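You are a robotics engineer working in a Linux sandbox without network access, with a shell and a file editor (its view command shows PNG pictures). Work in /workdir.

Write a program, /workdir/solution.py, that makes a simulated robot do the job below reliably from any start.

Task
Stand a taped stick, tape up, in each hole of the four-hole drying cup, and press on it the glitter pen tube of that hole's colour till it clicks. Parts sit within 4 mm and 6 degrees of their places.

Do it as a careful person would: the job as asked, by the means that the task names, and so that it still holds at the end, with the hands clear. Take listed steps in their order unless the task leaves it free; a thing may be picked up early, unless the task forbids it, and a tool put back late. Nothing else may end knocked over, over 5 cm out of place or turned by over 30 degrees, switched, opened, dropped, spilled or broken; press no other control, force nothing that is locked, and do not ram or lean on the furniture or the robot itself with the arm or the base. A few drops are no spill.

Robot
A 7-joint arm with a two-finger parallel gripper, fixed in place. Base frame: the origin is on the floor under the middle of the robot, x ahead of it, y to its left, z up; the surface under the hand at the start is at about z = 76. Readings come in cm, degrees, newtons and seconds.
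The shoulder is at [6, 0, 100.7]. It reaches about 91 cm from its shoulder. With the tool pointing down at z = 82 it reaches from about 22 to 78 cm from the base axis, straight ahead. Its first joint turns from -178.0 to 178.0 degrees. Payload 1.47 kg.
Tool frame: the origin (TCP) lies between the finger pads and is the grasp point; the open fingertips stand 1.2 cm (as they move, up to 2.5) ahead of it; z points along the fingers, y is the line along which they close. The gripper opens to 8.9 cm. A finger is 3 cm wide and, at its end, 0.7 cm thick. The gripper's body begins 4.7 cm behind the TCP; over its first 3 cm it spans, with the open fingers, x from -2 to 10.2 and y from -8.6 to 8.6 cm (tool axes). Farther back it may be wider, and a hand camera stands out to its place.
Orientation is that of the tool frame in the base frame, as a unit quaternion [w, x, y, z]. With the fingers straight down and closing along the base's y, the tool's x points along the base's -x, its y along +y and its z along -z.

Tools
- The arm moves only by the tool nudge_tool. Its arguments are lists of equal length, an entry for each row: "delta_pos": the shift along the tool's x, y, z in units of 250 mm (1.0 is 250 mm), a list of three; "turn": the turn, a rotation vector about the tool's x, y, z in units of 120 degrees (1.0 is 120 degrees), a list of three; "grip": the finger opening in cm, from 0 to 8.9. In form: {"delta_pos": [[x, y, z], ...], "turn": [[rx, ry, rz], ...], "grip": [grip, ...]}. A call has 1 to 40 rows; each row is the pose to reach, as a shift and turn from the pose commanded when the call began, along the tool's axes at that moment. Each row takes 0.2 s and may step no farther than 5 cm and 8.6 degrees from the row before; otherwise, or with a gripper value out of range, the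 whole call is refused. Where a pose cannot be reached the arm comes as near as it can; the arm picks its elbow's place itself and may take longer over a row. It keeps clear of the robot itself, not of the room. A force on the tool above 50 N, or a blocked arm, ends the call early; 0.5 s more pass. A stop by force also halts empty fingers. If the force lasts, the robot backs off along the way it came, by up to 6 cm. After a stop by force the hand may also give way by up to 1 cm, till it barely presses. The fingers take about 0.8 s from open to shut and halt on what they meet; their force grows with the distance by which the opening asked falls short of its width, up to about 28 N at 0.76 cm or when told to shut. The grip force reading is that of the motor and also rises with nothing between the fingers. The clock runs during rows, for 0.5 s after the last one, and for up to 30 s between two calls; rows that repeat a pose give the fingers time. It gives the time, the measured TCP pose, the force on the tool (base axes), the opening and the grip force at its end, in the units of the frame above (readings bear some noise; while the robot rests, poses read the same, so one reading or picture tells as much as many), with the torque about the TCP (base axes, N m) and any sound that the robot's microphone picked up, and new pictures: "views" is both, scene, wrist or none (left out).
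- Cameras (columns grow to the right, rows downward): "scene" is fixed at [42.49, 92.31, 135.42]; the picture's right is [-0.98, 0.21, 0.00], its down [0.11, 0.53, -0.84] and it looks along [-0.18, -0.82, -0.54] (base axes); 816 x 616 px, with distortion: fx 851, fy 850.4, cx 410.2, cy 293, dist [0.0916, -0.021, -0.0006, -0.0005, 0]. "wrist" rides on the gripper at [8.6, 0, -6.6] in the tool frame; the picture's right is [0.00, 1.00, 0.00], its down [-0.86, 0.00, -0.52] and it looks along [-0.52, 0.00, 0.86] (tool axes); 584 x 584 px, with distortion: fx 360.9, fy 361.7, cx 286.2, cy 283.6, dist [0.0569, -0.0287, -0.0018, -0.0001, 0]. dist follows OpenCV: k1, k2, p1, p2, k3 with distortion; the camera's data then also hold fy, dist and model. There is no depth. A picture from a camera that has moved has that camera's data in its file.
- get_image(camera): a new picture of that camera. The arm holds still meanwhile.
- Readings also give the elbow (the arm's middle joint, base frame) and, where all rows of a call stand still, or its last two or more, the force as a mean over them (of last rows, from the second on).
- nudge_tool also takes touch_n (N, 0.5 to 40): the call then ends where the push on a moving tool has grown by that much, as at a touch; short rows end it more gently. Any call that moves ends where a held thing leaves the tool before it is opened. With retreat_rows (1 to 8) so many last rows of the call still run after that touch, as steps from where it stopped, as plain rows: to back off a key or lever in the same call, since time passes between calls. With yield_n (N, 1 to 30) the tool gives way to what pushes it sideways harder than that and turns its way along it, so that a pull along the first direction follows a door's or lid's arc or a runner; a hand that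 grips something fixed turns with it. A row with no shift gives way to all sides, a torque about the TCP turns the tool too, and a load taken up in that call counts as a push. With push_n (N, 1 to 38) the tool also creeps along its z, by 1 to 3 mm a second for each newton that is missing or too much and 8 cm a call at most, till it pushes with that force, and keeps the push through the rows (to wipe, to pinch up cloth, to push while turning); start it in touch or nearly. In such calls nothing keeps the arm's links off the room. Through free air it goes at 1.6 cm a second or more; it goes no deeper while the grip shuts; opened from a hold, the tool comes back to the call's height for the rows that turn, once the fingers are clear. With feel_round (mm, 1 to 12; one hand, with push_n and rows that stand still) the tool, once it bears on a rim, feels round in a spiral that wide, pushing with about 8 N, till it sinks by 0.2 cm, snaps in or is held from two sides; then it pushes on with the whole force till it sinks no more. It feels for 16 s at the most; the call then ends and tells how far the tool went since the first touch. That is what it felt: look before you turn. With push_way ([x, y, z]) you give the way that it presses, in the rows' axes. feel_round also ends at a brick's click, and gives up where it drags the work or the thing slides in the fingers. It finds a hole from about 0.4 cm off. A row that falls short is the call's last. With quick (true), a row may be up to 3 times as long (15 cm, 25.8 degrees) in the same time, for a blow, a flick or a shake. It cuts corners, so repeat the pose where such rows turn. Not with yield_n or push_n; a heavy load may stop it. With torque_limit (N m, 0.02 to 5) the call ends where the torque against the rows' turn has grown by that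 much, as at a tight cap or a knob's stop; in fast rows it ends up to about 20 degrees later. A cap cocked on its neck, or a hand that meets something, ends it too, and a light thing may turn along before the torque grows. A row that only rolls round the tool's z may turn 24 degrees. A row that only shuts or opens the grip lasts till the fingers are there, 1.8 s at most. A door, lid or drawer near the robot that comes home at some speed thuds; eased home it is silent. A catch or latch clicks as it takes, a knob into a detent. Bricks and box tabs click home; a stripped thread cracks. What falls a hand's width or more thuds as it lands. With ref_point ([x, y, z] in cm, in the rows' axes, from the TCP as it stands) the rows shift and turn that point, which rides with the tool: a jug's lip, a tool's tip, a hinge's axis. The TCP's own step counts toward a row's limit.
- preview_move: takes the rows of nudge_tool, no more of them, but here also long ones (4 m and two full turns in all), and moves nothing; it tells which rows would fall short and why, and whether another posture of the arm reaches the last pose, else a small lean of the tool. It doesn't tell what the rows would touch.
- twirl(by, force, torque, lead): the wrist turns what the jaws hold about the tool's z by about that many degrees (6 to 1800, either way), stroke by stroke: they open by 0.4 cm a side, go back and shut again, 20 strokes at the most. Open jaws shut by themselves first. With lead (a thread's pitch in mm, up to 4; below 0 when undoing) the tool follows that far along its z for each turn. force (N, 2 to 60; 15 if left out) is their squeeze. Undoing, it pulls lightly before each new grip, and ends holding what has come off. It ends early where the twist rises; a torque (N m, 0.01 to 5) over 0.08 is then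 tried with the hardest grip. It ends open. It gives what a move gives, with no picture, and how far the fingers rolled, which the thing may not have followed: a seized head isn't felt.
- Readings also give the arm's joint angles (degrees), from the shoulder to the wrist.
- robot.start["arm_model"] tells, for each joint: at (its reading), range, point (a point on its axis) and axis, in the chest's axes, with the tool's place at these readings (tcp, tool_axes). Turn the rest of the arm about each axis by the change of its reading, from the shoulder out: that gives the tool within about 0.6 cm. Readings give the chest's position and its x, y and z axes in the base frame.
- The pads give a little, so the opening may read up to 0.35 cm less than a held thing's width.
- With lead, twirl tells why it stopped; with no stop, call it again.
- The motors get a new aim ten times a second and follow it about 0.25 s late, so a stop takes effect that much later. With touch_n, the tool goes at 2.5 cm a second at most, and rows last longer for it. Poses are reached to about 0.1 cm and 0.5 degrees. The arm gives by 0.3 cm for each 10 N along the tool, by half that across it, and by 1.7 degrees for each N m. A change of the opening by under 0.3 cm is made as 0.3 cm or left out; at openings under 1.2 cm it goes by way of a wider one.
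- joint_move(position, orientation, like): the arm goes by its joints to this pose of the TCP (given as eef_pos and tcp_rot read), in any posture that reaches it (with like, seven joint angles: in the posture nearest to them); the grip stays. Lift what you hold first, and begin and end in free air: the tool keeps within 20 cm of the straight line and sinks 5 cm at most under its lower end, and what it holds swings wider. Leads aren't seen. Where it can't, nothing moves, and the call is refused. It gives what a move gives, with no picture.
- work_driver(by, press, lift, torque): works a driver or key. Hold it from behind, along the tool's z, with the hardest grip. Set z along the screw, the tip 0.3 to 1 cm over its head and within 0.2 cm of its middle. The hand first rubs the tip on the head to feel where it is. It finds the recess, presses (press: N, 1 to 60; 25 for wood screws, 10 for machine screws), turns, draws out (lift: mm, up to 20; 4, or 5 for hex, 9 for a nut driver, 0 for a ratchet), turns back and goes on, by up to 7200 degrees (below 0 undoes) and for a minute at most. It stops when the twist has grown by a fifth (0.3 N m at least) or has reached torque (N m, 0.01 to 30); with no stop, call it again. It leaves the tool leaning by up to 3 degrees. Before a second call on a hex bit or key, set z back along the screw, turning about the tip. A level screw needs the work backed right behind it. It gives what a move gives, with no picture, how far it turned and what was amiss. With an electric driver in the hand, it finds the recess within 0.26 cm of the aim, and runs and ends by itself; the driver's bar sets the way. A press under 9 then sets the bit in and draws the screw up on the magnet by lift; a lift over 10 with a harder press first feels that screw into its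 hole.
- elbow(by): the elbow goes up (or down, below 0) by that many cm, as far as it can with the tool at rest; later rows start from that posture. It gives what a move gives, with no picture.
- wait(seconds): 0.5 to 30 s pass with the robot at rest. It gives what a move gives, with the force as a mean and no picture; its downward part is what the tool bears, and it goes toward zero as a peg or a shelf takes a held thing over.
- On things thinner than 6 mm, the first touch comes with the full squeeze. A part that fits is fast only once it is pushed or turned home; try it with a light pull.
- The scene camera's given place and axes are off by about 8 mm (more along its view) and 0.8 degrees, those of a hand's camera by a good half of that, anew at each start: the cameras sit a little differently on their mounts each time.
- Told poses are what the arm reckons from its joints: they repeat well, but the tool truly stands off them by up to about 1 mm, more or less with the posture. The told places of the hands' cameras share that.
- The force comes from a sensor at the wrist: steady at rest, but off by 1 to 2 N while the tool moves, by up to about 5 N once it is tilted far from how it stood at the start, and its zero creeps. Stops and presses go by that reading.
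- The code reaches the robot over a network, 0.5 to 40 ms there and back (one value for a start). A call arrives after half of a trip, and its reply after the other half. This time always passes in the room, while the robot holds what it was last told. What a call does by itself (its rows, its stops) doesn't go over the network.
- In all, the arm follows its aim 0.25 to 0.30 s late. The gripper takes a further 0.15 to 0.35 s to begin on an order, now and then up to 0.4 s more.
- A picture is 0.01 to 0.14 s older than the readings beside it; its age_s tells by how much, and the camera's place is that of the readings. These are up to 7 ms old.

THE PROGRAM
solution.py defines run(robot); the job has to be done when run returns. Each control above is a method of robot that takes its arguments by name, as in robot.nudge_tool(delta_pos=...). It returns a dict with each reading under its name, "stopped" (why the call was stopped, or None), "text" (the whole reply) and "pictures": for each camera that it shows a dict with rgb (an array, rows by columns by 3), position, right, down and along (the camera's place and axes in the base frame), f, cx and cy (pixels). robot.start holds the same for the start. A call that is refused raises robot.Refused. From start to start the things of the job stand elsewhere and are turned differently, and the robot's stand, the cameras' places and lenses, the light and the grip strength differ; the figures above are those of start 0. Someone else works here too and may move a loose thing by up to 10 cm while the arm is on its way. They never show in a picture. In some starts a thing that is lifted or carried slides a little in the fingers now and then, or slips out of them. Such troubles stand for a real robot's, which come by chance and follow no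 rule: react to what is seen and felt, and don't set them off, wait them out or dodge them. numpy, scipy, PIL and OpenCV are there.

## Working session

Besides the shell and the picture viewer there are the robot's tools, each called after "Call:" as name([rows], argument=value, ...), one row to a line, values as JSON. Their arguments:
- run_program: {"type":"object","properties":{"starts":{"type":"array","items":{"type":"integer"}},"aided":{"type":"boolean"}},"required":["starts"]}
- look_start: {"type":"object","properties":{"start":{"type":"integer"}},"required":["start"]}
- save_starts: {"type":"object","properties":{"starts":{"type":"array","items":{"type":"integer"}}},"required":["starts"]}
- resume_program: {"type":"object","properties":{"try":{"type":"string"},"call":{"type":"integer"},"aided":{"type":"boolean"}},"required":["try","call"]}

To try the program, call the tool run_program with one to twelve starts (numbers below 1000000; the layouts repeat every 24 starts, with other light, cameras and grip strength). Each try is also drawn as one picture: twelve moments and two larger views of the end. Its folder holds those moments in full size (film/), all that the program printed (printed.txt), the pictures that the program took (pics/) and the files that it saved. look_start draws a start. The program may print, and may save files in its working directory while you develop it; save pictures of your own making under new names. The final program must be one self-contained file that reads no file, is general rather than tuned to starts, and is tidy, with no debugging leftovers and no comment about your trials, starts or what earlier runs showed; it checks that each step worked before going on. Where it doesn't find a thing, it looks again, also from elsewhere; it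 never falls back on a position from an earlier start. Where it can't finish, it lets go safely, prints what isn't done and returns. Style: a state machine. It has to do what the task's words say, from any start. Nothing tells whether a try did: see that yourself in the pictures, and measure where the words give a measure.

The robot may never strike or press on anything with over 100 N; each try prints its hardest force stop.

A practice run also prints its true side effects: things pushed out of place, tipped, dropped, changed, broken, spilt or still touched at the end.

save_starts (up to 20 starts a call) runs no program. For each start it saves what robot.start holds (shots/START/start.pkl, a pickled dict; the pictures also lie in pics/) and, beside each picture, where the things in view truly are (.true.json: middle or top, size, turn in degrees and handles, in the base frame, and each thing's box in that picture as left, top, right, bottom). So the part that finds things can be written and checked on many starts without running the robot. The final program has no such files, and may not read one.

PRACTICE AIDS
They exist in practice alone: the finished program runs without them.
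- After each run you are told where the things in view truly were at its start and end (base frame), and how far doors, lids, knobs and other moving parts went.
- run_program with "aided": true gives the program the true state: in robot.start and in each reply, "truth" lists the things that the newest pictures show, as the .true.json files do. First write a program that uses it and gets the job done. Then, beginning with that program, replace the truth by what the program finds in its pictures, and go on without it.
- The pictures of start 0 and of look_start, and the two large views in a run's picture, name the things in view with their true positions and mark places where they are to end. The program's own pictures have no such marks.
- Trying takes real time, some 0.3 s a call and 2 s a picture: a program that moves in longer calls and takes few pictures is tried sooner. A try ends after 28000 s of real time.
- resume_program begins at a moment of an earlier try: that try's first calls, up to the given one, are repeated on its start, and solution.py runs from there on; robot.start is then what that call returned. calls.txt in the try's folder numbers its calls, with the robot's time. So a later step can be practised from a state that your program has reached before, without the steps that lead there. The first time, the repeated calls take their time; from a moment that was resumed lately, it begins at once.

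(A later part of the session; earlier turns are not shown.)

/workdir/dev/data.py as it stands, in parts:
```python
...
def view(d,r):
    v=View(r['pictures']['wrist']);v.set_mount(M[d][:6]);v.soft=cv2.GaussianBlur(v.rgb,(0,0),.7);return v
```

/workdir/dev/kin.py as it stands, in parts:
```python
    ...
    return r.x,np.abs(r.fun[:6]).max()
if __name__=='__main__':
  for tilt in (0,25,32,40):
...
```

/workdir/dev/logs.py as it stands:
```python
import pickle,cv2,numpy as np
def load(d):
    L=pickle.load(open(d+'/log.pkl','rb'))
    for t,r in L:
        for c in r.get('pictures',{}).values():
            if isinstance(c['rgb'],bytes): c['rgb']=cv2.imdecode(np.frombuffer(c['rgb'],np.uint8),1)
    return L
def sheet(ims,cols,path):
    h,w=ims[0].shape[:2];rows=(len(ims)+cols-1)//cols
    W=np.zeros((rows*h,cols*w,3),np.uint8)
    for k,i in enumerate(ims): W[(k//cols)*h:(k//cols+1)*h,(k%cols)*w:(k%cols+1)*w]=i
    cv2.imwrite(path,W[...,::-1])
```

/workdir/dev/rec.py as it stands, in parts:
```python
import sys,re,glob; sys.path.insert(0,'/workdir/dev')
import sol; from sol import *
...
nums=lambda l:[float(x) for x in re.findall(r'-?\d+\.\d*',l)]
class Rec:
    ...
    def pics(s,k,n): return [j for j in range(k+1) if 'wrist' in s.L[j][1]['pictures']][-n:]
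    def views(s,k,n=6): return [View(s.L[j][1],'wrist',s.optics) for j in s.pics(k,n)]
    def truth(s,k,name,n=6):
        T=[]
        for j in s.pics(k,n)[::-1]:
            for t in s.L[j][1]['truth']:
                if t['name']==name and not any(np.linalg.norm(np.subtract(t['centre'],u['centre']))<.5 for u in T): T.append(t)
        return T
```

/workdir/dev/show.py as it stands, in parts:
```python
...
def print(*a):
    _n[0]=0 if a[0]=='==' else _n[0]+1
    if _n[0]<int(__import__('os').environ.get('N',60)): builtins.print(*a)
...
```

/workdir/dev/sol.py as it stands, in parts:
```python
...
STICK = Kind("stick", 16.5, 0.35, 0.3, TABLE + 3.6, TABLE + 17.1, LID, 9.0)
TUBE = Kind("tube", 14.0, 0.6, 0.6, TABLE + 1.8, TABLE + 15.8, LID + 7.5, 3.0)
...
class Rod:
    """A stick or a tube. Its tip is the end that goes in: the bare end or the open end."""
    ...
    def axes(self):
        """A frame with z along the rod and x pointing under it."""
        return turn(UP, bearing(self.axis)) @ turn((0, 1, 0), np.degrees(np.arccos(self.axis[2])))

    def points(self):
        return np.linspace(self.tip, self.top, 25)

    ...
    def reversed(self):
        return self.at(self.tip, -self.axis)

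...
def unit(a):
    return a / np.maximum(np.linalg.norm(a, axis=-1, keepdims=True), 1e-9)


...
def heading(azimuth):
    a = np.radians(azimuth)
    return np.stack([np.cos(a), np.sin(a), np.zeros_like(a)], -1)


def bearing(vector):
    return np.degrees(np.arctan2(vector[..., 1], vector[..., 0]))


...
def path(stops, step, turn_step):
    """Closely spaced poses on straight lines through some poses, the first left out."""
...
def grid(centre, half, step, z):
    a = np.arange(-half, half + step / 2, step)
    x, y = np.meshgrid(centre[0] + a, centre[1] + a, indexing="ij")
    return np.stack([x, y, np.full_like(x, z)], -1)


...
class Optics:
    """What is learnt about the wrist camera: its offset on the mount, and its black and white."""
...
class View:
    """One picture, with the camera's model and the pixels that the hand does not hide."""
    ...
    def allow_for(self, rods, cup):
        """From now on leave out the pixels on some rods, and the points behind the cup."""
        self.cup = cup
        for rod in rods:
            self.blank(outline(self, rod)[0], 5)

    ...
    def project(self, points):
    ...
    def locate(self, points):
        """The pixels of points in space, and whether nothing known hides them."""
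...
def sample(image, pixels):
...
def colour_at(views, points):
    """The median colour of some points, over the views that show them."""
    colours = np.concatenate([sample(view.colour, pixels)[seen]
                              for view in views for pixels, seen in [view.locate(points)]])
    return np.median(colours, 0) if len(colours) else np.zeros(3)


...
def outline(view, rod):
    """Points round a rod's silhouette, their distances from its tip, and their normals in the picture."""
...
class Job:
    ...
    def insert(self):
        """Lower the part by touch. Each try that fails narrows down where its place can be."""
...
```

```bash
cd /workdir && N=80 python dev/show.py runs/027_start109 | cut -c1-170; grep -n "untangle" runs/027_start109/out.txt | cut -c1-150
```

```text
== runs/027_start109
190 EVENT stopped in row 8: the held thing left the tool; the commanded pose is now the measured one ['heard: thud, thud'] [60.36, 29.83, 111.23]
190 ! the part slipped out of the fingers ('tube', 'yellow')
191 EVENT stopped in row 1: the held thing left the tool; the commanded pose is now the measured one [] [60.35, 29.82, 112.8]
191 ! the hand did not get to its place ('tube', 'yellow')
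211 PICK_FALLEN ('tube', 'yellow')
226 examined [69.3 37.9 77.2] 0.79 | err [-0.04  0.01  0.05] az -140 tilt 93.1 true yaw -53.0 tilt 86
226 side grasp 90 1.70 1.60
234 touched True 0.19
249 probe [0. 0. 0.] Probe.RIM [-0.4, 0.0, 0.9]
252 probe [-0.24  0.    0.  ] Probe.RIM [-0.4, -0.2, 0.8]
255 probe [0.24 0.   0.  ] Probe.RIM [-0.4, -0.3, 0.7]
258 probe [ 0.  -0.3  0. ] Probe.RIM [-0.3, -0.2, 0.9]
261 probe [0.  0.3 0. ] Probe.RIM [-0.5, -0.4, 0.7]
264 probe [-0.3  -0.24  0.  ] Probe.RIM [-0.6, -0.3, 0.5]
267 probe [-0.3   0.24  0.  ] Probe.RIM [-0.6, -0.2, 0.8]
270 probe [ 0.3  -0.24  0.  ] Probe.RIM [-0.4, -0.2, 0.5]
273 probe [0.3  0.24 0.  ] Probe.RIM [-0.4, -0.1, 0.8]
276 probe [ 0.   -0.36  0.  ] Probe.RIM [-0.7, -0.2, 0.8]
279 probe [0.  0.3 0. ] Probe.RIM [-0.4, -0.3, 0.7]
282 probe [-0.48  0.    0.  ] Probe.RIM [-0.4, -0.4, 0.8]
285 probe [ 0.   -0.06  0.  ] Probe.RIM [-0.3, -0.2, 0.9]
285 ! the part did not go in ('tube', 'yellow')
287 untangle [  56.2    8.1    5.4  111.5 -104.    68.1  121.9]
301 probe [0. 0. 0.] Probe.RIM [0.6, -0.1, 0.5]
304 probe [-0.24  0.    0.  ] Probe.RIM [0.7, -0.3, 0.4]
307 probe [0.24 0.   0.  ] Probe.RIM [0.9, -0.2, 0.3]
310 probe [ 0.  -0.3  0. ] Probe.RIM [0.7, 0.2, 0.4]
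313 probe [0.  0.3 0. ] Probe.RIM [0.8, 0.0, 0.3]
316 probe [-0.3  -0.24  0.  ] Probe.RIM [0.8, 0.0, 0.4]
319 probe [-0.3   0.24  0.  ] Probe.RIM [0.8, 0.0, 0.5]
322 probe [ 0.3  -0.24  0.  ] Probe.RIM [0.8, 0.0, 0.3]
325 probe [0.3  0.24 0.  ] Probe.RIM [0.8, -0.2, 0.3]
328 probe [ 0.   -0.36  0.  ] Probe.RIM [0.8, 0.0, 0.5]
331 probe [0.  0.3 0. ] Probe.RIM [0.8, -0.1, 0.3]
334 probe [-0.48  0.    0.  ] Probe.RIM [0.7, 0.0, 0.2]
337 probe [ 0.   -0.06  0.  ] Probe.RIM [0.7, 0.1, 0.4]
340 probe [-0.12  0.42  0.  ] Probe.RIM [0.7, 0.2, 0.2]
343 probe [0.36 0.   0.  ] Probe.RIM [0.7, 0.0, 0.4]
346 probe [0.18 0.36 0.  ] Probe.RIM [0.8, -0.1, 0.2]
346 ! the part did not go in ('tube', 'yellow')
348 untangle [ 159.2  -30.3 -101.   129.5   15.2  -54.2  -39.5]
348 ! it found no way there; nothing moved ('tube', 'yellow')
349 untangle [ 175.7  -26.4  -82.5   53.2  120.6  -76.  -154.2]
349 ! it found no way there; nothing moved ('tube', 'yellow')
350 untangle [ 175.   -25.   -84.6   53.3  123.7  -74.9 -155. ]
350 ! it found no way there; nothing moved ('tube', 'yellow')
351 untangle [ 175.6  -23.7  -88.1   51.8  127.5  -74.5 -156.6]
351 ! it found no way there; nothing moved ('tube', 'yellow')
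352 untangle [ 176.   -23.7  -88.2   51.6  127.2  -75.3 -156.9]
352 ! it found no way there; nothing moved ('tube', 'yellow')
356 EVENT None ['heard: thud'] [43.53, 33.69, 87.25]
357 END clock 586.10 cpu 20.49
Not done: tube of the red hole, tube of the orange hole, tube of the yellow hole
   tubes at end z: [84.8, 84.8, 98.7, 106.2, 106.2, 106.3, 106.3, 106.3, 106.3]
170:287 untangle [  56.2    8.1    5.4  111.5 -104.    68.1  121.9]
171:288 untangled [43.1, -15.5, 0.2, 79.8, 0.0, 90.7, -0.2] [36.55, 28.88, 133.01] None
211:348 untangle [ 159.2  -30.3 -101.   129.5   15.2  -54.2  -39.5]
214:349 untangle [ 175.7  -26.4  -82.5   53.2  120.6  -76.  -154.2]
217:350 untangle [ 175.   -25.   -84.6   53.3  123.7  -74.9 -155. ]
220:351 untangle [ 175.6  -23.7  -88.1   51.8  127.5  -74.5 -156.6]
223:352 untangle [ 176.   -23.7  -88.2   51.6  127.2  -75.3 -156.9]
```

```bash
cd /workdir && awk '$1>=226 && $1<=303' runs/027_start109/out.txt | cut -c1-130 | grep -v "probe" | head -40; python - <<'E'
import pickle,numpy as np,cv2
L=pickle.load(open('/workdir/runs/027_start109/log.pkl','rb'))
ims=[]
for k in range(226,302):
    n,r=L[k]
    if 'wrist' in r.get('pictures',{}):
        print(k,r['eef_pos'],r['tcp_rot'],r['width'],[(t['centre'],t['tilt'],t['yaw']) for t in r.get('truth',[]) if t['name']=='glitter pen tube' and t['centre'][2]>100],[(t['centre'][:2]) for t in r.get('truth',[]) if t['name']=='taped stick'])
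        im=cv2.imdecode(np.frombuffer(r['pictures']['wrist']['rgb'],np.uint8),1)[...,::-1]; ims.append(im[100:,92:492])
cv2.imwrite('/workdir/tmp/v.png',np.hstack(ims[1:5]))
E
```

```text
226 bore 0.55 0.16
226 bore -0.17 0.17
226 examined [74.59 42.43 77.53] [63.93 33.38 76.77] 0.79
226 delivery 0.00 0 4.60 0.60
226 side grasp 90 1.70 1.60
234 touched True 0.19
236 STATE CARRY ('tube', 'yellow')
236 delivery -45.00 0 4.53 0.60
242 cup [0. 0. 0.] 0.00 0.00
245 cup [0. 0. 0.] 0.00 0.00
245 STATE INSERT ('tube', 'yellow')
248 inserted True 2.95 [-0.6, -0.2, 2.2]
251 inserted True 2.93 [-0.5, -0.2, 2.1]
254 inserted True 2.93 [-0.6, -0.2, 2.2]
257 inserted True 2.93 [-0.5, 0.0, 2.1]
260 inserted True 2.94 [-0.5, -0.1, 2.2]
263 inserted True 2.94 [-0.3, -0.1, 2.1]
266 inserted True 2.94 [-0.3, 0.2, 2.5]
269 inserted True 2.95 [-0.4, -0.2, 2.4]
272 inserted True 2.93 [-0.5, -0.1, 1.9]
275 inserted True 2.95 [-0.3, -0.2, 2.3]
278 inserted True 2.96 [-0.5, -0.1, 2.0]
281 inserted True 2.95 [-0.4, -0.1, 2.1]
284 inserted True 2.94 [-0.4, -0.2, 2.3]
285 TROUBLE the part did not go in
285 STATE RECOVER ('tube', 'yellow')
287 untangle [  56.2    8.1    5.4  111.5 -104.    68.1  121.9]
288 untangled [43.1, -15.5, 0.2, 79.8, 0.0, 90.7, -0.2] [36.55, 28.88, 133.01] None
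288 STATE CARRY ('tube', 'yellow')
288 delivery 0.00 0 4.53 0.60
294 cup [0. 0. 0.] 0.00 0.00
297 cup [0. 0. 0.] 0.00 0.00
297 STATE INSERT ('tube', 'yellow')
300 inserted True 2.96 [0.6, -0.1, 2.0]
303 inserted True 2.96 [0.9, 0.0, 1.8]
226 [52.01, 45.3, 101.14] [0.001, 0.423, 0.906, 0.0] 8.49 [] [[51.8, 39.1], [53.4, 42.9], [55.5, 37.5], [57.1, 41.3]]
240 [58.46, 29.87, 111.7] [0.017, 0.707, -0.017, 0.707] 1.2 [([60.3, 29.8, 106.3], 180, 124.0)] [[51.8, 39.1], [53.4, 42.9], [55.5, 37.5], [57.1, 41.3]]
242 [56.75, 32.94, 111.72] [0.017, 0.707, -0.017, 0.707] 1.2 [([58.6, 32.9, 106.3], 180, 124.0)] [[51.8, 39.1], [53.4, 42.9], [55.5, 37.5], [57.1, 41.3]]
245 [51.53, 42.97, 111.61] [0.018, 0.707, -0.018, 0.707] 1.2 [([53.4, 42.9, 106.2], 180, 124.0)] [[51.8, 39.1], [53.4, 42.9], [55.5, 37.5], [57.1, 41.3]]
291 [58.95, 28.5, 111.75] [-0.255, 0.66, 0.255, 0.66] 1.2 [([60.4, 29.7, 106.3], 180, 168.0)] [[51.8, 39.1], [53.4, 42.9], [55.5, 37.5], [57.1, 41.3]]
294 [57.32, 31.54, 111.66] [-0.254, 0.66, 0.254, 0.66] 1.2 [([58.7, 32.8, 106.2], 180, 168.0)] [[51.8, 39.1], [53.4, 42.9], [55.5, 37.5], [57.1, 41.3]]
297 [52.1, 41.63, 111.73] [-0.254, 0.66, 0.254, 0.66] 1.2 [([53.5, 42.9, 106.3], 180, 168.0)] [[51.8, 39.1], [53.4, 42.9], [55.5, 37.5], [57.1, 41.3]]
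```

View /workdir/tmp/v.png

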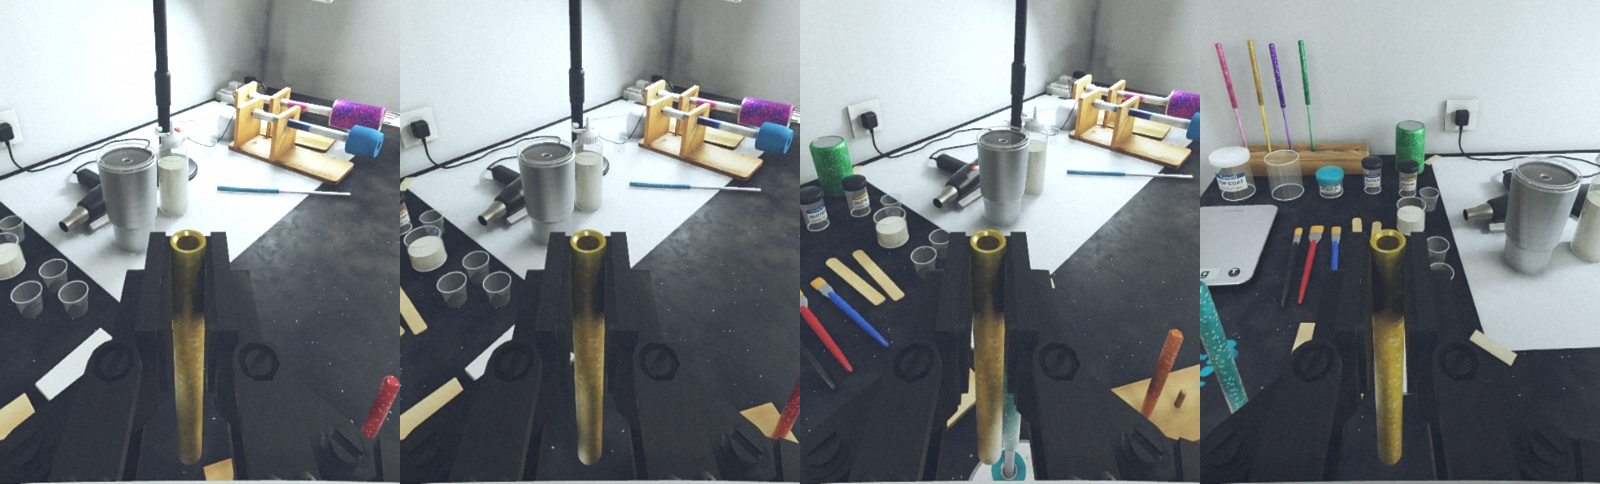

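```bash
cd /workdir && python - <<'E'
import pickle,numpy as np,cv2
L=pickle.load(open('/workdir/runs/027_start109/log.pkl','rb'))
for k in list(range(226,247))+list(range(285,299))+list(range(346,356)):
    n,r=L[k]; print(k,n[:5],r['eef_pos'],np.round(r['joint angles']).astype(int),np.round(r['elbow']).astype(int))
import sys; sys.path.insert(0,'dev')
from rec import *
R=Rec('runs/027_start109'); V=R.views(226,4); ims=[]
for v in V:
    for e in ([74.59,42.43,77.53],[63.93,33.38,76.77]):
        p=v.project(np.array(e)).astype(int); im=cv2.copyMakeBorder(v.rgb,60,60,60,60,0)
        p=np.clip(p,0,583)
        ims.append(cv2.resize(im[p[1]+20:p[1]+100,p[0]+20:p[0]+100],None,fx=3,fy=3,interpolation=cv2.INTER_CUBIC))
    print(v.pos)
cv2.imwrite('tmp/v.png',np.vstack([np.hstack(ims[0::2]),np.hstack(ims[1::2])])[...,::-1])
E
grep -h " bore " runs/0[12]*/out.txt | awk '{printf "%s/%s ", $3,$4; if(NR%2==0) printf "| "} END{print ""}'
```

```text
226 nudge [52.01, 45.3, 101.14] [ 28  41  32  55 -20  88 -76] [ 25  13 120]
227 nudge [52.01, 45.3, 101.14] [ 28  41  32  55 -20  88 -76] [ 25  13 120]
228 elbow [51.97, 45.35, 101.18] [ 39  39  10  56  -7  86 -82] [ 23  15 120]
229 nudge [50.96, 44.24, 103.96] [ 38  35  11  57  -6  89 -82] [ 22  14 122]
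230 nudge [59.78, 32.18, 104.01] [ 37  30  -7  65  -2  82 145] [ 22  11 123]
231 nudge [62.11, 32.59, 103.97] [ 35  36  -9  56   6  85 167] [ 24  12 122]
232 nudge [64.77, 34.06, 84.42] [ 36  46  -9  71   8  59 166] [ 27  14 117]
233 nudge [65.01, 34.21, 80.87] [ 36  49  -9  72   9  56 165] [ 27  14 116]
234 nudge [64.98, 34.33, 78.59] [ 36  52  -9  72   9  53 165] [ 28  15 115]
235 nudge [64.98, 34.32, 78.6] [ 36  52  -9  72   9  53 165] [ 28  15 115]
236 nudge [64.93, 34.3, 83.09] [ 36  48  -9  71   9  58 165] [ 27  14 116]
237 elbow [64.95, 34.3, 83.08] [ 36  48  -9  71   9  58 165] [ 27  14 116]
238 nudge [58.51, 30.56, 111.65] [ 37  28 -11  55   6  93 167] [ 21  10 124]
239 nudge [58.46, 29.84, 111.7] [  50   -1   -8  125 -119   55  134] [ 10   3 130]
240 nudge [58.46, 29.87, 111.7] [  50   -1   -8  125 -119   55  134] [ 10   3 130]
241 nudge [56.74, 32.96, 111.71] [  53    1   -5  124 -115   58  132] [ 10   4 130]
242 nudge [56.75, 32.94, 111.72] [  53    1   -5  124 -115   58  132] [ 10   4 130]
243 nudge [52.96, 40.43, 111.67] [  58    8    1  116 -107   66  128] [ 11   8 129]
244 nudge [51.51, 43.01, 111.61] [  59   10    2  113 -105   69  126] [ 11   9 129]
245 nudge [51.53, 42.97, 111.61] [  59   10    2  113 -105   69  126] [ 11   9 129]
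246 nudge [51.55, 43.13, 111.58] [  59   10    2  113 -105   69  126] [ 11   9 129]
285 nudge [51.54, 43.0, 107.71] [  57   14    5  115 -107   71  131] [ 12  10 128]
286 nudge [51.56, 42.94, 114.72] [  56    8    5  112 -104   68  122] [ 11   8 129]
287 nudge [36.45, 28.78, 132.97] [ 68 -17 -17  80  -8  91   5] [  6  -4 130]
288 joint [36.55, 28.88, 133.01] [ 43 -16   0  80   0  91   0] [  4  -2 130]
289 nudge [59.01, 28.49, 133.02] [108 -30 -60 117  30 -17 -55] [ 14 -10 127]
290 nudge [59.02, 28.4, 111.77] [130 -58 -85 137   5 -46 -61] [ 26 -16 117]
291 nudge [58.95, 28.5, 111.75] [130 -58 -85 138   5 -46 -61] [ 26 -16 117]
292 elbow [58.99, 28.47, 111.69] [ 146  -20 -124  134  -26  -53   -2] [ 19  -4 127]
293 nudge [57.32, 31.53, 111.66] [ 153  -19 -124  136  -18  -54   -5] [ 19  -2 127]
294 nudge [57.32, 31.54, 111.66] [ 152  -19 -124  136  -18  -54   -5] [ 19  -2 127]
295 nudge [53.54, 39.08, 111.73] [ 163  -24 -116  134    3  -56  -23] [ 21   0 127]
296 nudge [52.13, 41.62, 111.75] [ 167  -27 -114  132    9  -58  -30] [ 22   1 126]
297 nudge [52.1, 41.63, 111.73] [ 167  -27 -114  132    9  -58  -30] [ 22   1 126]
298 nudge [52.05, 41.72, 111.72] [ 166  -28 -112  132   10  -58  -31] [ 22   1 126]
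346 nudge [52.24, 41.99, 107.71] [ 167  -41 -110  131    8  -64  -42] [ 27   0 122]
347 nudge [52.27, 42.01, 114.73] [ 159  -30 -101  130   15  -54  -40] [ 22  -1 126]
348 nudge [44.17, 34.65, 132.93] [ 176  -26  -82   53  121  -76 -154] [ 19   4 127]
349 nudge [44.07, 34.58, 132.95] [ 175  -25  -85   53  124  -75 -155] [ 18   4 127]
350 nudge [43.99, 34.34, 133.05] [ 176  -24  -88   52  128  -74 -157] [ 18   4 128]
351 nudge [43.83, 34.19, 132.98] [ 176  -24  -88   52  127  -75 -157] [ 18   4 128]
352 nudge [43.7, 33.91, 133.11] [ 174  -24  -87   52  128  -75 -157] [ 18   4 128]
353 nudge [43.64, 33.87, 115.1] [ 118  -23  -51  110  125  -40 -132] [ 14  -6 129]
354 nudge [43.56, 33.77, 97.21] [111 -14 -57 153  38 -27 -37] [ 12  -2 130]
355 nudge [43.5, 33.71, 87.24] [ 167  -28 -118  154   23  -49  -34] [ 23   1 125]
[ 54.22  16.29 100.01]
[ 73.75  16.18 104.34]
[ 65.18  40.1  112.7 ]
[ 46.22  52.48 108.27]
0.66/0.23 0.67/-0.01 | 0.60/0.29 0.73/0.14 | 0.67/0.23 0.67/0.01 | 0.67/0.21 0.68/0.01 | 0.60/0.31 0.73/0.18 | 0.60/0.30 0.73/0.18 | 0.67/0.23 0.67/-0.01 | 0.67/0.21 0.68/-0.02 | 0.60/0.26 0.73/0.16 | 0.60/0.28 0.73/0.14 | 0.66/0.13 0.67/0.00 | 0.65/0.22 0.63/0.18 | 0.24/0.02 0.66/0.15 | 0.26/0.02 0.64/0.12 | 0.64/0.03 0.65/0.35 | 0.64/0.22 0.66/0.00 | 0.25/0.03 0.65/0.16 | 0.25/0.02 0.64/0.16 | 0.25/0.02 0.65/0.15 | 0.32/0.05 0.64/0.03 | 0.33/0.04 0.63/0.07 | 0.33/0.07 0.63/0.09 | 0.63/0.06 0.33/0.06 | 0.32/0.04 0.64/0.06 | 0.65/0.32 0.65/0.06 | 0.65/0.51 0.65/0.05 | 0.65/0.51 0.64/0.09 | 0.65/0.06 0.65/0.47 | 0.45/0.38 0.60/0.05 | 0.52/0.05 0.57/0.26 | 0.73/0.13 0.58/0.06 | 0.78/0.46 0.48/0.05 | -0.00/0.01 0.61/0.45 | 0.63/0.00 0.42/0.09 | 0.64/0.08 0.57/1.00 | 0.47/0.16 0.65/-0.00 | 0.52/0.00 0.63/-0.00 | 0.57/0.15 0.64/-0.00 | 0.29/0.00 0.64/0.04 | 0.64/0.20 0.64/-0.05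 | 0.52/0.05 0.75/0.46 | 0.65/-0.12 0.64/0.08 | 0.54/0.14 0.59/10.48 | 0.05/0.25 0.64/0.29 | 0.55/0.16 -0.17/0.17 | [ WARN:0@1.624] global loadsave.cpp:1063 imwrite_ Unsupported depth image for selected encoder is fallbacked to CV_8U.
```

View /workdir/tmp/v.png

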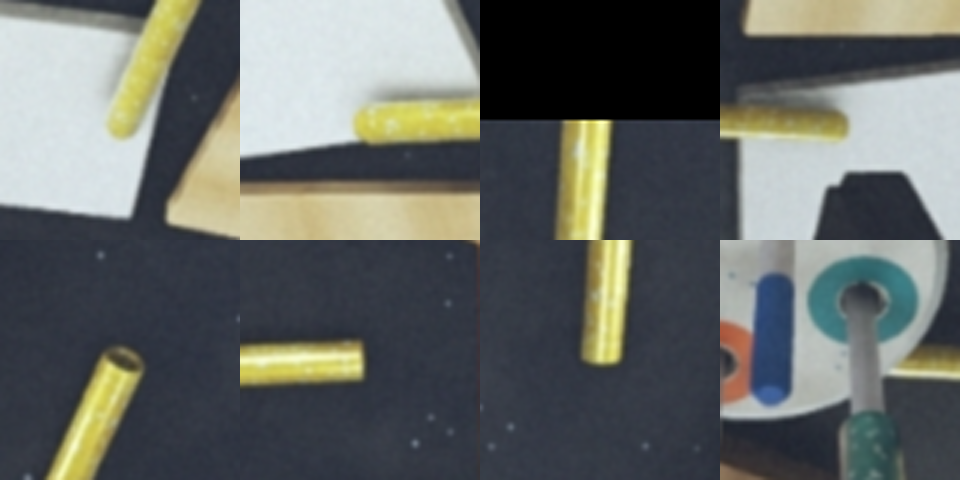

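```bash
cd /workdir && ls runs/026_start105/pics | grep -c png; ls runs/026_start105/pics | grep png | tail -18 | tr '\n' ' '; python - <<'E'
import glob,cv2,numpy as np
P=sorted(glob.glob('/workdir/runs/026_start105/pics/*wrist.png'))[-10:]
ims=[cv2.resize(cv2.imread(p),(320,320),interpolation=cv2.INTER_AREA) for p in P]
cv2.imwrite('/workdir/tmp/v.png',np.vstack([np.hstack(ims[:5]),np.hstack(ims[5:])]))
import pickle
s=pickle.load(open('/workdir/shots/0/start.pkl','rb')); print(s['arm_model']); print([k for k in s])
E
grep -l "found no way" runs/*/printed.txt; grep -c "untangle " runs/*/out.txt | grep -v ":0" | wc -l
```

```text
71
248_wrist.png 250_wrist.png 252_wrist.png 254_wrist.png 259_wrist.png 262_wrist.png 266_wrist.png 271_wrist.png 293_wrist.png 296_wrist.png 300_wrist.png 304_wrist.png 315_wrist.png 317_wrist.png 321_wrist.png 369_wrist.png 372_wrist.png 375_wrist.png {'at': [48.89, -23.71, -8.01, 115.79, -2.94, 87.67, -138.24], 'range': [[-175.0, 175.0], [-116.0, 118.0], [-175.0, 175.0], [-3.0, 181.0], [-175.0, 175.0], [-95.0, 178.0], [-175.0, 175.0]], 'point': [[6.0, 0.0, 0.0], [6.0, 0.0, 0.0], [-1.75, -8.88, 26.83], [1.93, -5.77, 28.92], [28.01, 16.86, 35.28], [28.01, 16.86, 35.28], [33.67, 21.96, 25.59]], 'axis': [[0.0, 0.0, 1.0], [-0.7534, 0.6575, 0.0], [-0.2644, -0.303, 0.9156], [-0.6622, 0.7472, 0.056], [0.7463, 0.6644, -0.0398], [-0.6648, 0.747, 0.0047], [-0.0025, 0.004, -1.0]], 'slides': [False, False, False, False, False, False, False], 'tcp': [33.63, 22.02, 10.61], 'tool_axes': [[-1.0, 0.0017, 0.0026], [0.0017, 1.0, 0.004], [-0.0025, 0.004, -1.0]]}
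['stopped', 'text', 'clock', 'eef_pos', 'tcp_rot', 'contact_force', 'wrist_torque', 'width', 'grasp_force', 'joint angles', 'elbow', 'chest position', 'chest axes', 'pictures', 'arm_model']
runs/015_start14/printed.txt
runs/026_start105/printed.txt
runs/027_start109/printed.txt
32
```

View /workdir/tmp/v.png

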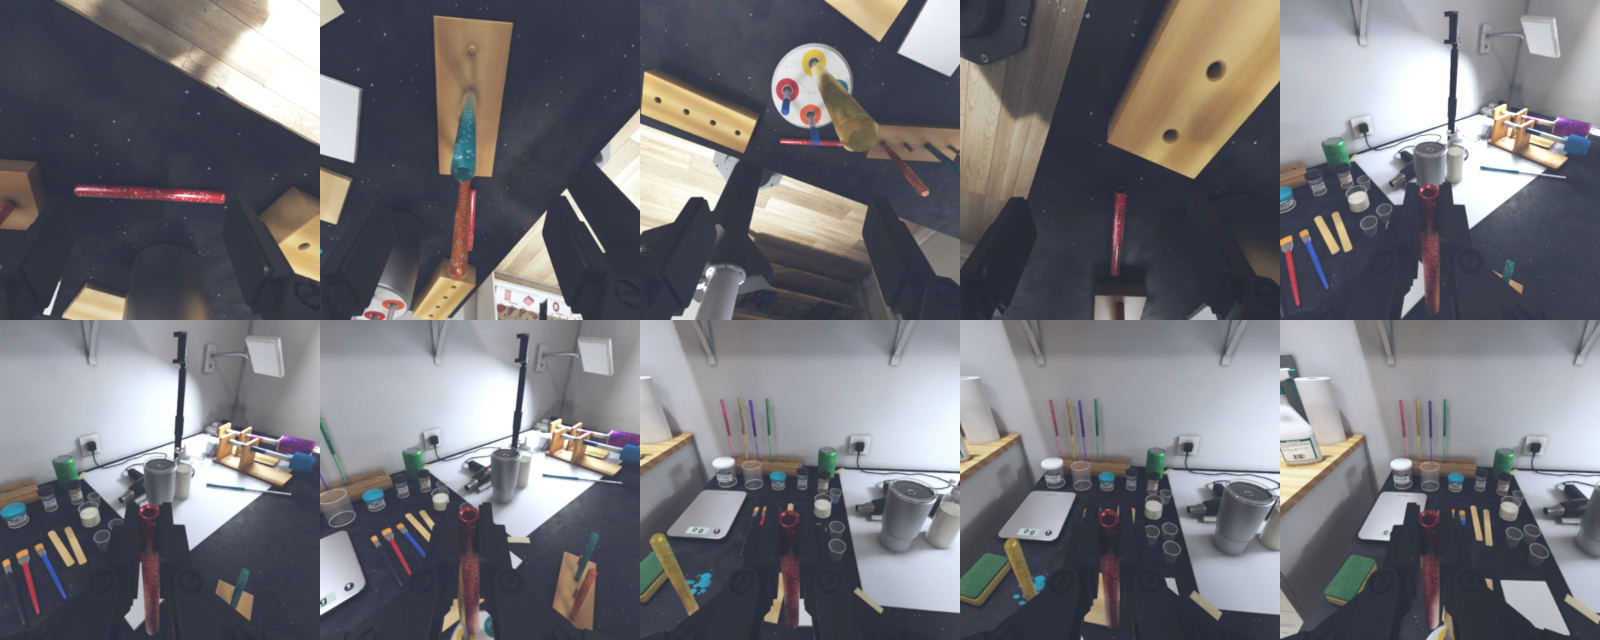

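```bash
cd /workdir && cat > tmp/ends_collect.py <<'E'
import sys,pickle; sys.path.insert(0,'/workdir/dev')
from rec import *
out=[]
for d in sorted(glob.glob('runs/0[12]*')):
    try: lines=[l.split() for l in open(d+'/out.txt') if l[:1].isdigit()]
    except FileNotFoundError: continue
    ks=sorted({int(l[0]) for l in lines if l[1]=='bore'})
    if not ks: continue
    try: R=Rec(d)
    except Exception as e: print(d,'skip',repr(e)[:50]); continue
    for k in ks:
        ex=[l for l in lines if int(l[0])==k and l[1]=='examined']
        if not ex: continue
        v=nums(' '.join(ex[0][2:])); tip,top=np.array(v[:3]),np.array(v[3:6])
        V=R.views(k,4); rod=Rod(TUBE,top,top-tip); rod.hue=bearing(colour_at(V,rod.points()))
        T=[t for n in('glitter pen tube','taped stick') for t in R.truth(k,n,10) if np.linalg.norm(t['centre']-rod.middle)>1.5 and t['tilt']<10]
        others=[Rod(TUBE if t['name'][0]=='g' else STICK,np.add(t['centre'],[0,0,7 if t['name'][0]=='g' else 8.25])) for t in T]
        out.append(dict(d=d,k=k,tip=tip,top=top,hue=rod.hue,optics=R.optics.__dict__,cup=R.cup,others=[(o.kind.name,o.top) for o in others],
              replies=[{**R.L[j][1],'text':'','truth':[], 'pictures':{'wrist':{**R.L[j][1]['pictures']['wrist'],'rgb':cv2.imencode('.png',R.L[j][1]['pictures']['wrist']['rgb'])[1]}}} for j in R.pics(k,4)]))
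pickle.dump(out,open('tmp/ends.pkl','wb')); print(len(out))
E
python tmp/ends_collect.py
cat > tmp/ends.py <<'E'
import sys,pickle; sys.path.insert(0,'/workdir/dev')
from rec import *
def cases():
    for c in pickle.load(open('/workdir/tmp/ends.pkl','rb')):
        o=Optics(); o.__dict__.update(c['optics']); V=[]
        for r in c['replies']:
            r['pictures']['wrist']['rgb']=cv2.imdecode(r['pictures']['wrist']['rgb'],1)
            v=View(r,'wrist',o); v.allow_for([Rod(TUBE if n=='tube' else STICK,t) for n,t in c['others']],c['cup']); V.append(v)
        yield c,V,Rod(TUBE,c['top'],c['top']-c['tip'],hue=c['hue'])
def crop(v,e,h=18,f=2):
    p=np.clip(v.project(e),0,583).astype(int); im=cv2.copyMakeBorder(v.rgb,h,h,h,h,0)
    return cv2.resize(im[p[1]:p[1]+2*h,p[0]:p[0]+2*h],None,fx=f,fy=f,interpolation=cv2.INTER_CUBIC)
if __name__=='__main__':
    rows=[]
    for i,(c,V,rod) in enumerate(cases()):
        r=np.hstack([crop(v,rod.tip) for v in V]+[np.full((72,6,3),255.)]+[crop(v,rod.top) for v in V]+[np.full((72,20,3),0.)])
        r=np.ascontiguousarray(np.clip(r,0,255).astype(np.uint8)); cv2.putText(r,str(i),(2,12),0,.45,(255,255,255),1); rows.append(r)
    while len(rows)%3: rows.append(rows[0]*0)
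    n=len(rows)//3
    cv2.imwrite('/workdir/tmp/v.png',np.hstack([np.vstack(rows[j*n:j*n+n]) for j in range(3)])[...,::-1])
E
python tmp/ends.py
```

```text
45
```

View /workdir/tmp/v.png

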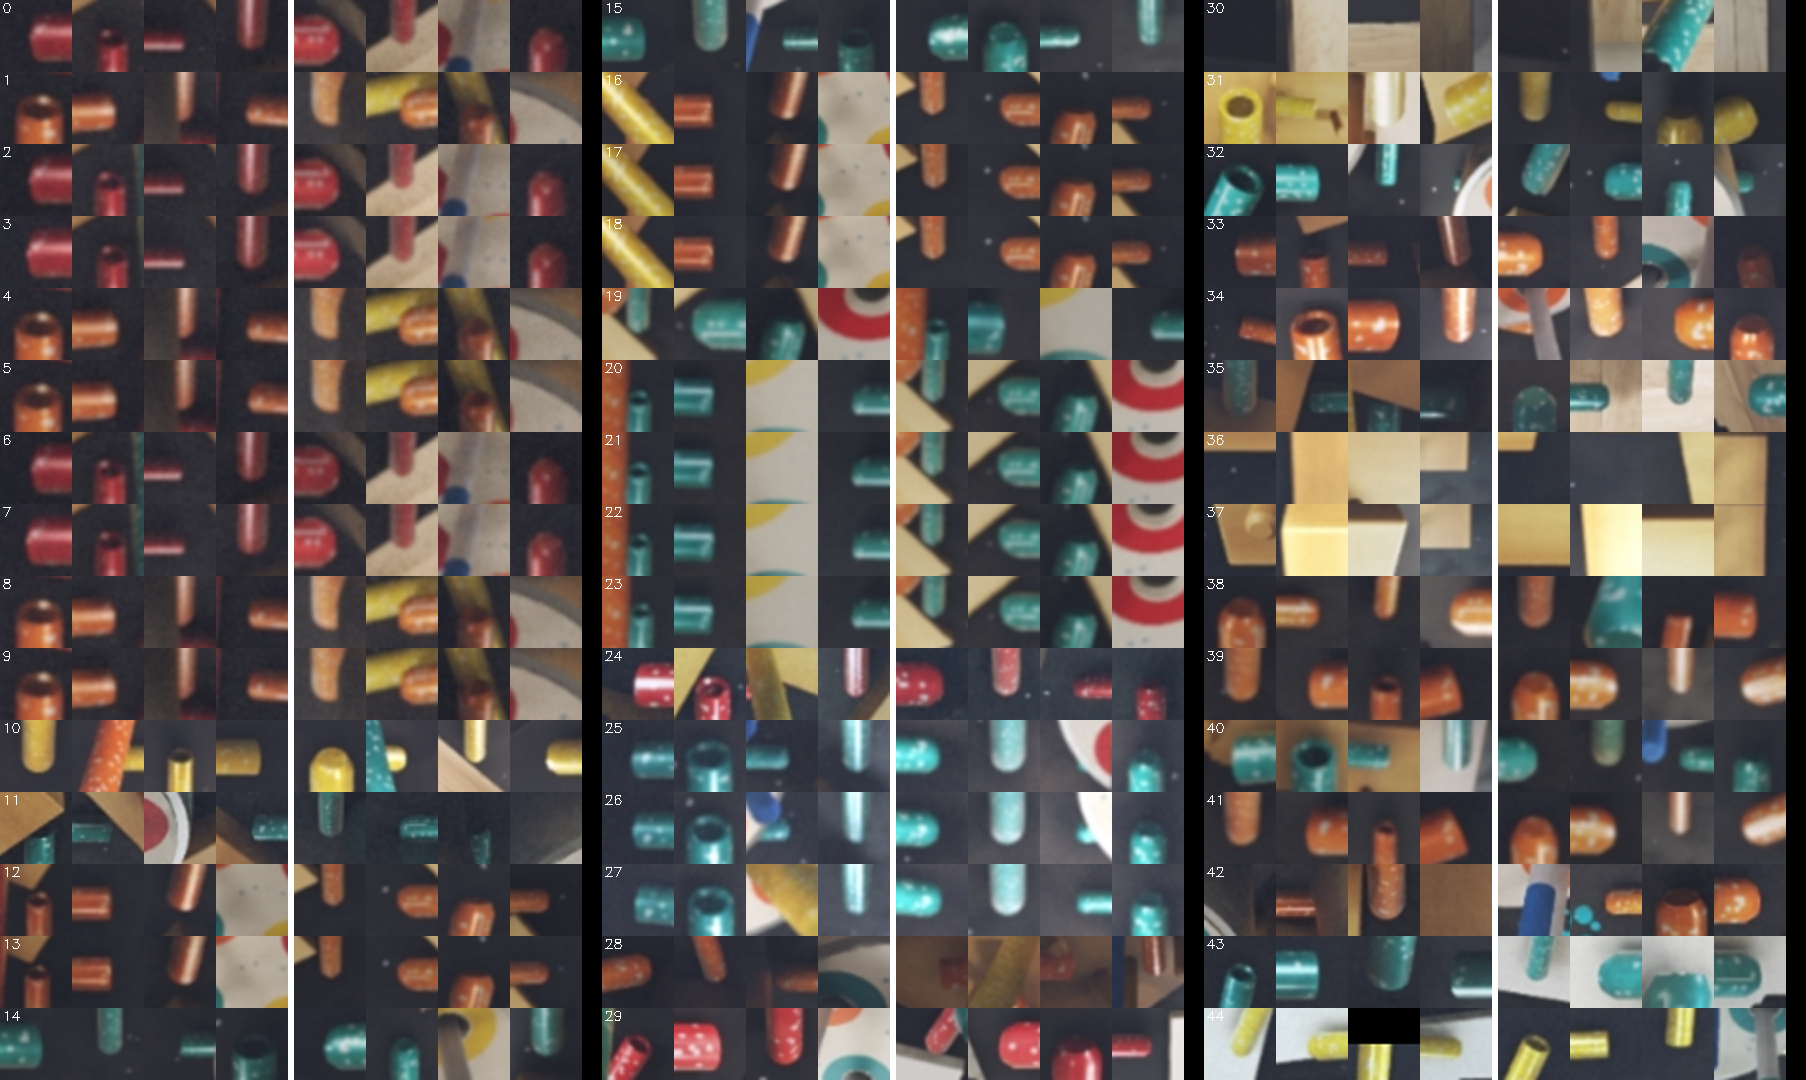

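```bash
cd /workdir && cat > tmp/ends2.py <<'E'
from ends import *
lab={19:-1,28:-1,38:-1,44:-1,30:0,36:0,37:0}
def end_fit(view, rod, end, half=30,mode=0):
    points, along, normals = outline(view, rod)
    used = np.abs(along-end) < 0.6
    if not view.locate(points[used])[1].all(): return None
    sight=unit(rod.middle-view.pos); side=unit(np.cross(rod.axis,sight))
    sh=np.array(list(product(np.arange(-.4,.41,.03),np.arange(-.21,.22,.03))))@np.array([rod.axis,side])
    px=view.project(points[used]+sh[:,None]); n=normals[used]; t=n[:,::-1]*[1,-1]
    a=np.linalg.norm(sample(view.rgb,px+1.0*n)-sample(view.rgb,px-1.0*n),axis=-1)
    b=np.linalg.norm(sample(view.rgb,px+1.0*t)-sample(view.rgb,px-1.0*t),axis=-1)
    if mode==0: s=a/(a+half)
    elif mode==1: s=(a-b)/(a+b+half)
    else: s=a/(a+half)-b/(b+half)
    return s.mean(1).max()
C=list(cases())
for mode,half in((0,30),(1,30),(1,10),(2,30)):
    res=[]
    for i,(c,V,rod) in enumerate(C):
        tot=0; rev=rod.reversed()
        for v in V:
            for a,b,sg in((rod,rev,1),(rev,rod,-1)):
                sq,ro=end_fit(v,a,0,half,mode),end_fit(v,b,14,half,mode)
                if sq is not None and ro is not None: tot+=sg*(sq-ro)
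        res.append(tot*lab.get(i,1))
    res=np.array(res); print(mode,half,'wrong',np.nonzero(res<0)[0]); print((res*100).round().astype(int))
E
cd tmp && python ends2.py
```

```text
0 30 wrong [ 0  2  3  6  7 11 14 19 20 21 22 23 28 33 41 43 44]
[ -3  13  -1  -3  12  11  -2  -2  13  11  17 -29  15  17  -1   4  24  18  20 -15  -6  -4  -4  -3  13  10  14  12 -10  14   0  39   1  -7   3  27   0   0  28   2  30 -15   4 -19  -9]
1 30 wrong [ 0  1  2  3  6  7 11 14 19 20 21 22 23 28 32 33 34 41 43 44]
[ -6  -2  -5  -8   8   1  -3  -5   6   1  38 -59  43  41  -6   0  48  40  41 -23  -6  -4  -7  -6  12  18   8  19 -11  25   0  48  -2 -17  -5  30   0   0  42   7  34  -7  17 -30  -7]
1 10 wrong [ 0  1  2  3  6  7 11 14 15 19 20 21 22 23 28 32 33 34 41 43 44]
[-11  -3 -10  -9   9   1  -3  -6  10   3  49 -76  56  54 -15  -8  62  50  52 -37 -12 -13 -12 -15  13  21   9  20 -22  31   0  59  -2 -25  -4  33   0   0  55   9  43  -9  21 -41  -6]
2 30 wrong [ 0  1  2  3  5  6  7  9 11 14 15 19 20 21 22 23 26 28 32 33 34 41 43 44]
[ -6  -8  -7  -7   2  -4  -2  -4   2   0  41 -50  43  42  -8   0  49  38  40 -26  -4  -5  -5  -6   7   7   0  16 -10  22   0  44  -6 -14  -7  28   0   0  40   6  32  -3  15 -25  -2]
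```

```bash
cd /workdir/tmp && cat > ends3.py <<'E'
from ends import *
lab={19:-1,28:-1,38:-1,44:-1,30:0,36:0,37:0}
def bulge(view, rod, W=.45):
    """how far the middle of the tip stands out beyond its corners"""
    sight=unit(rod.tip-view.pos); side=unit(np.cross(rod.axis,sight)); facing=sight@rod.axis
    s=np.arange(-.7,.71,.02); w=np.arange(-.9,.91,.05)
    pts=rod.tip+s[:,None,None]*rod.axis+w[:,None]*side
    px,seen=view.locate(pts)
    if not seen.all() or abs(facing)>.5: return None
    c=sample(view.rgb,px)
    # centre
    row=c[-10:].mean(0); g=np.linalg.norm(row[2:]-row[:-2],axis=-1); g=np.r_[0,g,0]
    k=max(range(-4,5),key=lambda k:g[18+k-12]+g[18+k+12])
    step=np.linalg.norm(c[8:]-c[:-8],axis=-1)
    def pos(js):
        e=step[:,js].mean(1); wt=np.maximum(e-.6*e.max(),0); wt*=np.abs(np.arange(len(e))-e.argmax())<10
        return (wt@s[4:-4])/wt.sum()
    j=int(round(W/.05)); m=18+k
    return (pos([m-j-1,m-j])+pos([m+j,m+j+1]))/2-pos([m-2,m-1,m,m+1,m+2])-.2*abs(facing)
def bore(view,rod):
    f=unit(rod.tip-view.pos)@rod.axis
    if f<.3 or not view.locate(rod.points()[:3])[1].all(): return None
    strength = view.colour @ heading(rod.hue)
    strength = (strength / np.median(sample(strength, view.project(rod.points()[1:4])))).astype(np.float32)
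    ring = heading(np.arange(0, 360, 22.5)) @ rod.axes.T
    centres = rod.tip + grid((0, 0), 0.3, 0.03, 0).reshape(-1, 3)[:, ::-1] @ rod.axes.T
    rim, bore = (sample(strength, view.project(centres[:, None] + radius * ring)) for radius in (0.52, 0.2))
    return (rim.mean(1) - bore.mean(1)).max()
if __name__=='__main__':
  f=lambda L:' '.join('%3d'%round(100*x) for x in L if x is not None).ljust(12)
  for i,(c,V,rod) in enumerate(cases()):
    if lab.get(i,1)==0 or i in(2,3,4,5,6,7,8,9,13,17,18,21,22,23,26): continue
    if lab.get(i,1)<0: rod=rod.reversed()
    print(i,'\ttip',f([bulge(v,rod) for v in V]),'top',f([bulge(v,rod.reversed()) for v in V]),'| bore tip',f([bore(v,rod) for v in V]),'top',f([bore(v,rod.reversed()) for v in V]))
E
python ends3.py
```

```text
0 	tip  16          top              | bore tip  22          top   2         
1 	tip   2   1      top              | bore tip  23          top  12         
10 	tip              top              | bore tip  14          top   0         
11 	tip  48 -29      top              | bore tip  35          top             
12 	tip  -3          top  -1   8      | bore tip  15          top             
14 	tip  28          top              | bore tip  39          top   3         
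15 	tip  30          top  -5          | bore tip  31          top  -1         
16 	tip  -4          top  -2   8      | bore tip  25          top             
19 	tip   4  18      top  -4 -38      | bore tip   3          top   4         
20 	tip  -1  18      top  -7 -40      | bore tip   8          top   3         
24 	tip              top  40          | bore tip  31          top   6         
25 	tip  43   1      top  24          | bore tip  46          top   5         
27 	tip   3          top  10   6      | bore tip  45          top   6         
28 	tip  -1          top              | bore tip              top             
29 	tip              top  11          | bore tip  24          top   5         
31 	tip   8          top   9   5  15  | bore tip  52          top   6         
32 	tip  -3          top  30   6 -21  | bore tip  38          top             
33 	tip -17   1      top              | bore tip   8          top   1         
34 	tip   1   4      top  33          | bore tip 145          top   9         
35 	tip  -3          top  15          | bore tip  27          top   0         
38 	tip -11          top   5          | bore tip              top  -2         
39 	tip              top              | bore tip  20          top  -5         
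40 	tip  -6          top              | bore tip  53          top   5         
41 	tip   0          top              | bore tip   8          top  -5         
42 	tip              top  13          | bore tip              top  12         
43 	tip   1          top  11          | bore tip  33          top             
44 	tip   0   2      top   5          | bore tip  16          top             
```

```bash
cd /workdir/tmp && cat > ends4.py <<'E'
from ends import *
lab={19:-1,28:-1,38:-1,44:-1,30:0,36:0,37:0}
def bore(view,rod,mode,R=.4):
    f=unit(rod.tip-view.pos)@rod.axis
    if f<.3 or not view.locate(rod.points()[:2])[1].all(): return None
    strength = (view.colour @ heading(rod.hue)).astype(np.float32)
    ring = heading(np.arange(0, 360, 22.5)) @ rod.axes.T
    centres = rod.tip + grid((0, 0), R, 0.025, 0).reshape(-1, 3)[:, ::-1] @ rod.axes.T
    ref=max(np.median(sample(strength, view.project(rod.points()[1:4]))),5)
    S=lambda r:sample(strength, view.project(centres[:, None] + r * ring))/ref
    rim, b = S(.5),S(.17)
    if mode==0: return (rim.mean(1)-b.mean(1)).max()
    if mode==1: return (np.percentile(rim,25,1)-b.mean(1)).max()
    if mode==2: return (np.percentile(rim-b,25,1)).max()
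    if mode==3: return (rim.reshape(-1,4,4).mean(2).min(1)-b.mean(1)).max()
    if mode==4: return (np.roll(rim-b,2,1).reshape(-1,4,4).mean(2).min(1)).max()
C=[(i,V,rod if lab.get(i,1)>0 else rod.reversed()) for i,(c,V,rod) in enumerate(cases()) if lab.get(i,1) and i not in(2,3,4,5,6,7,8,9,13,17,18,21,22,23,26)]
for mode in range(5):
    g=lambda L:sorted(round(100*x) for x in L if x is not None)
    print(mode,'tip',g(bore(v,r,mode) for i,V,r in C for v in V)); print('  top',g(bore(v,r.reversed(),mode) for i,V,r in C for v in V))
E
python ends4.py
```

```text
0 tip [6, 9, 10, 12, 15, 17, 18, 22, 25, 26, 26, 27, 29, 33, 34, 35, 36, 39, 40, 46, 48, 52, 57, 157]
  top [4, 5, 6, 6, 6, 6, 6, 7, 8, 8, 8, 8, 8, 11, 11, 12, 13, 15, 16, 18]
1 tip [-7, -6, -4, -1, 0, 0, 2, 2, 5, 6, 7, 7, 7, 9, 10, 17, 18, 21, 23, 24, 29, 39, 49, 120]
  top [-14, -13, -12, -10, -8, -7, -5, -4, -4, -4, -3, -3, -2, -1, -1, -1, 0, 1, 3, 5]
2 tip [-5, -2, 0, 0, 2, 2, 3, 7, 8, 10, 10, 10, 12, 12, 16, 18, 20, 22, 24, 24, 28, 41, 47, 124]
  top [-2, -2, -2, -1, -1, -1, -1, -1, -1, -1, -1, -1, 0, 0, 0, 0, 0, 1, 1, 5]
3 tip [-7, -5, -4, -3, 0, 0, 0, 0, 1, 1, 2, 6, 8, 8, 9, 13, 13, 19, 20, 21, 24, 39, 49, 95]
  top [-14, -13, -12, -9, -9, -7, -5, -5, -5, -4, -3, -3, -2, -2, -1, -1, -1, -1, 0, 0]
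4 tip [-7, -6, 0, 0, 2, 2, 2, 5, 9, 10, 11, 11, 11, 11, 13, 19, 19, 24, 26, 27, 28, 42, 45, 138]
  top [-2, -2, -2, -1, -1, -1, -1, -1, -1, -1, -1, -1, 0, 0, 0, 0, 0, 1, 1, 1]
```

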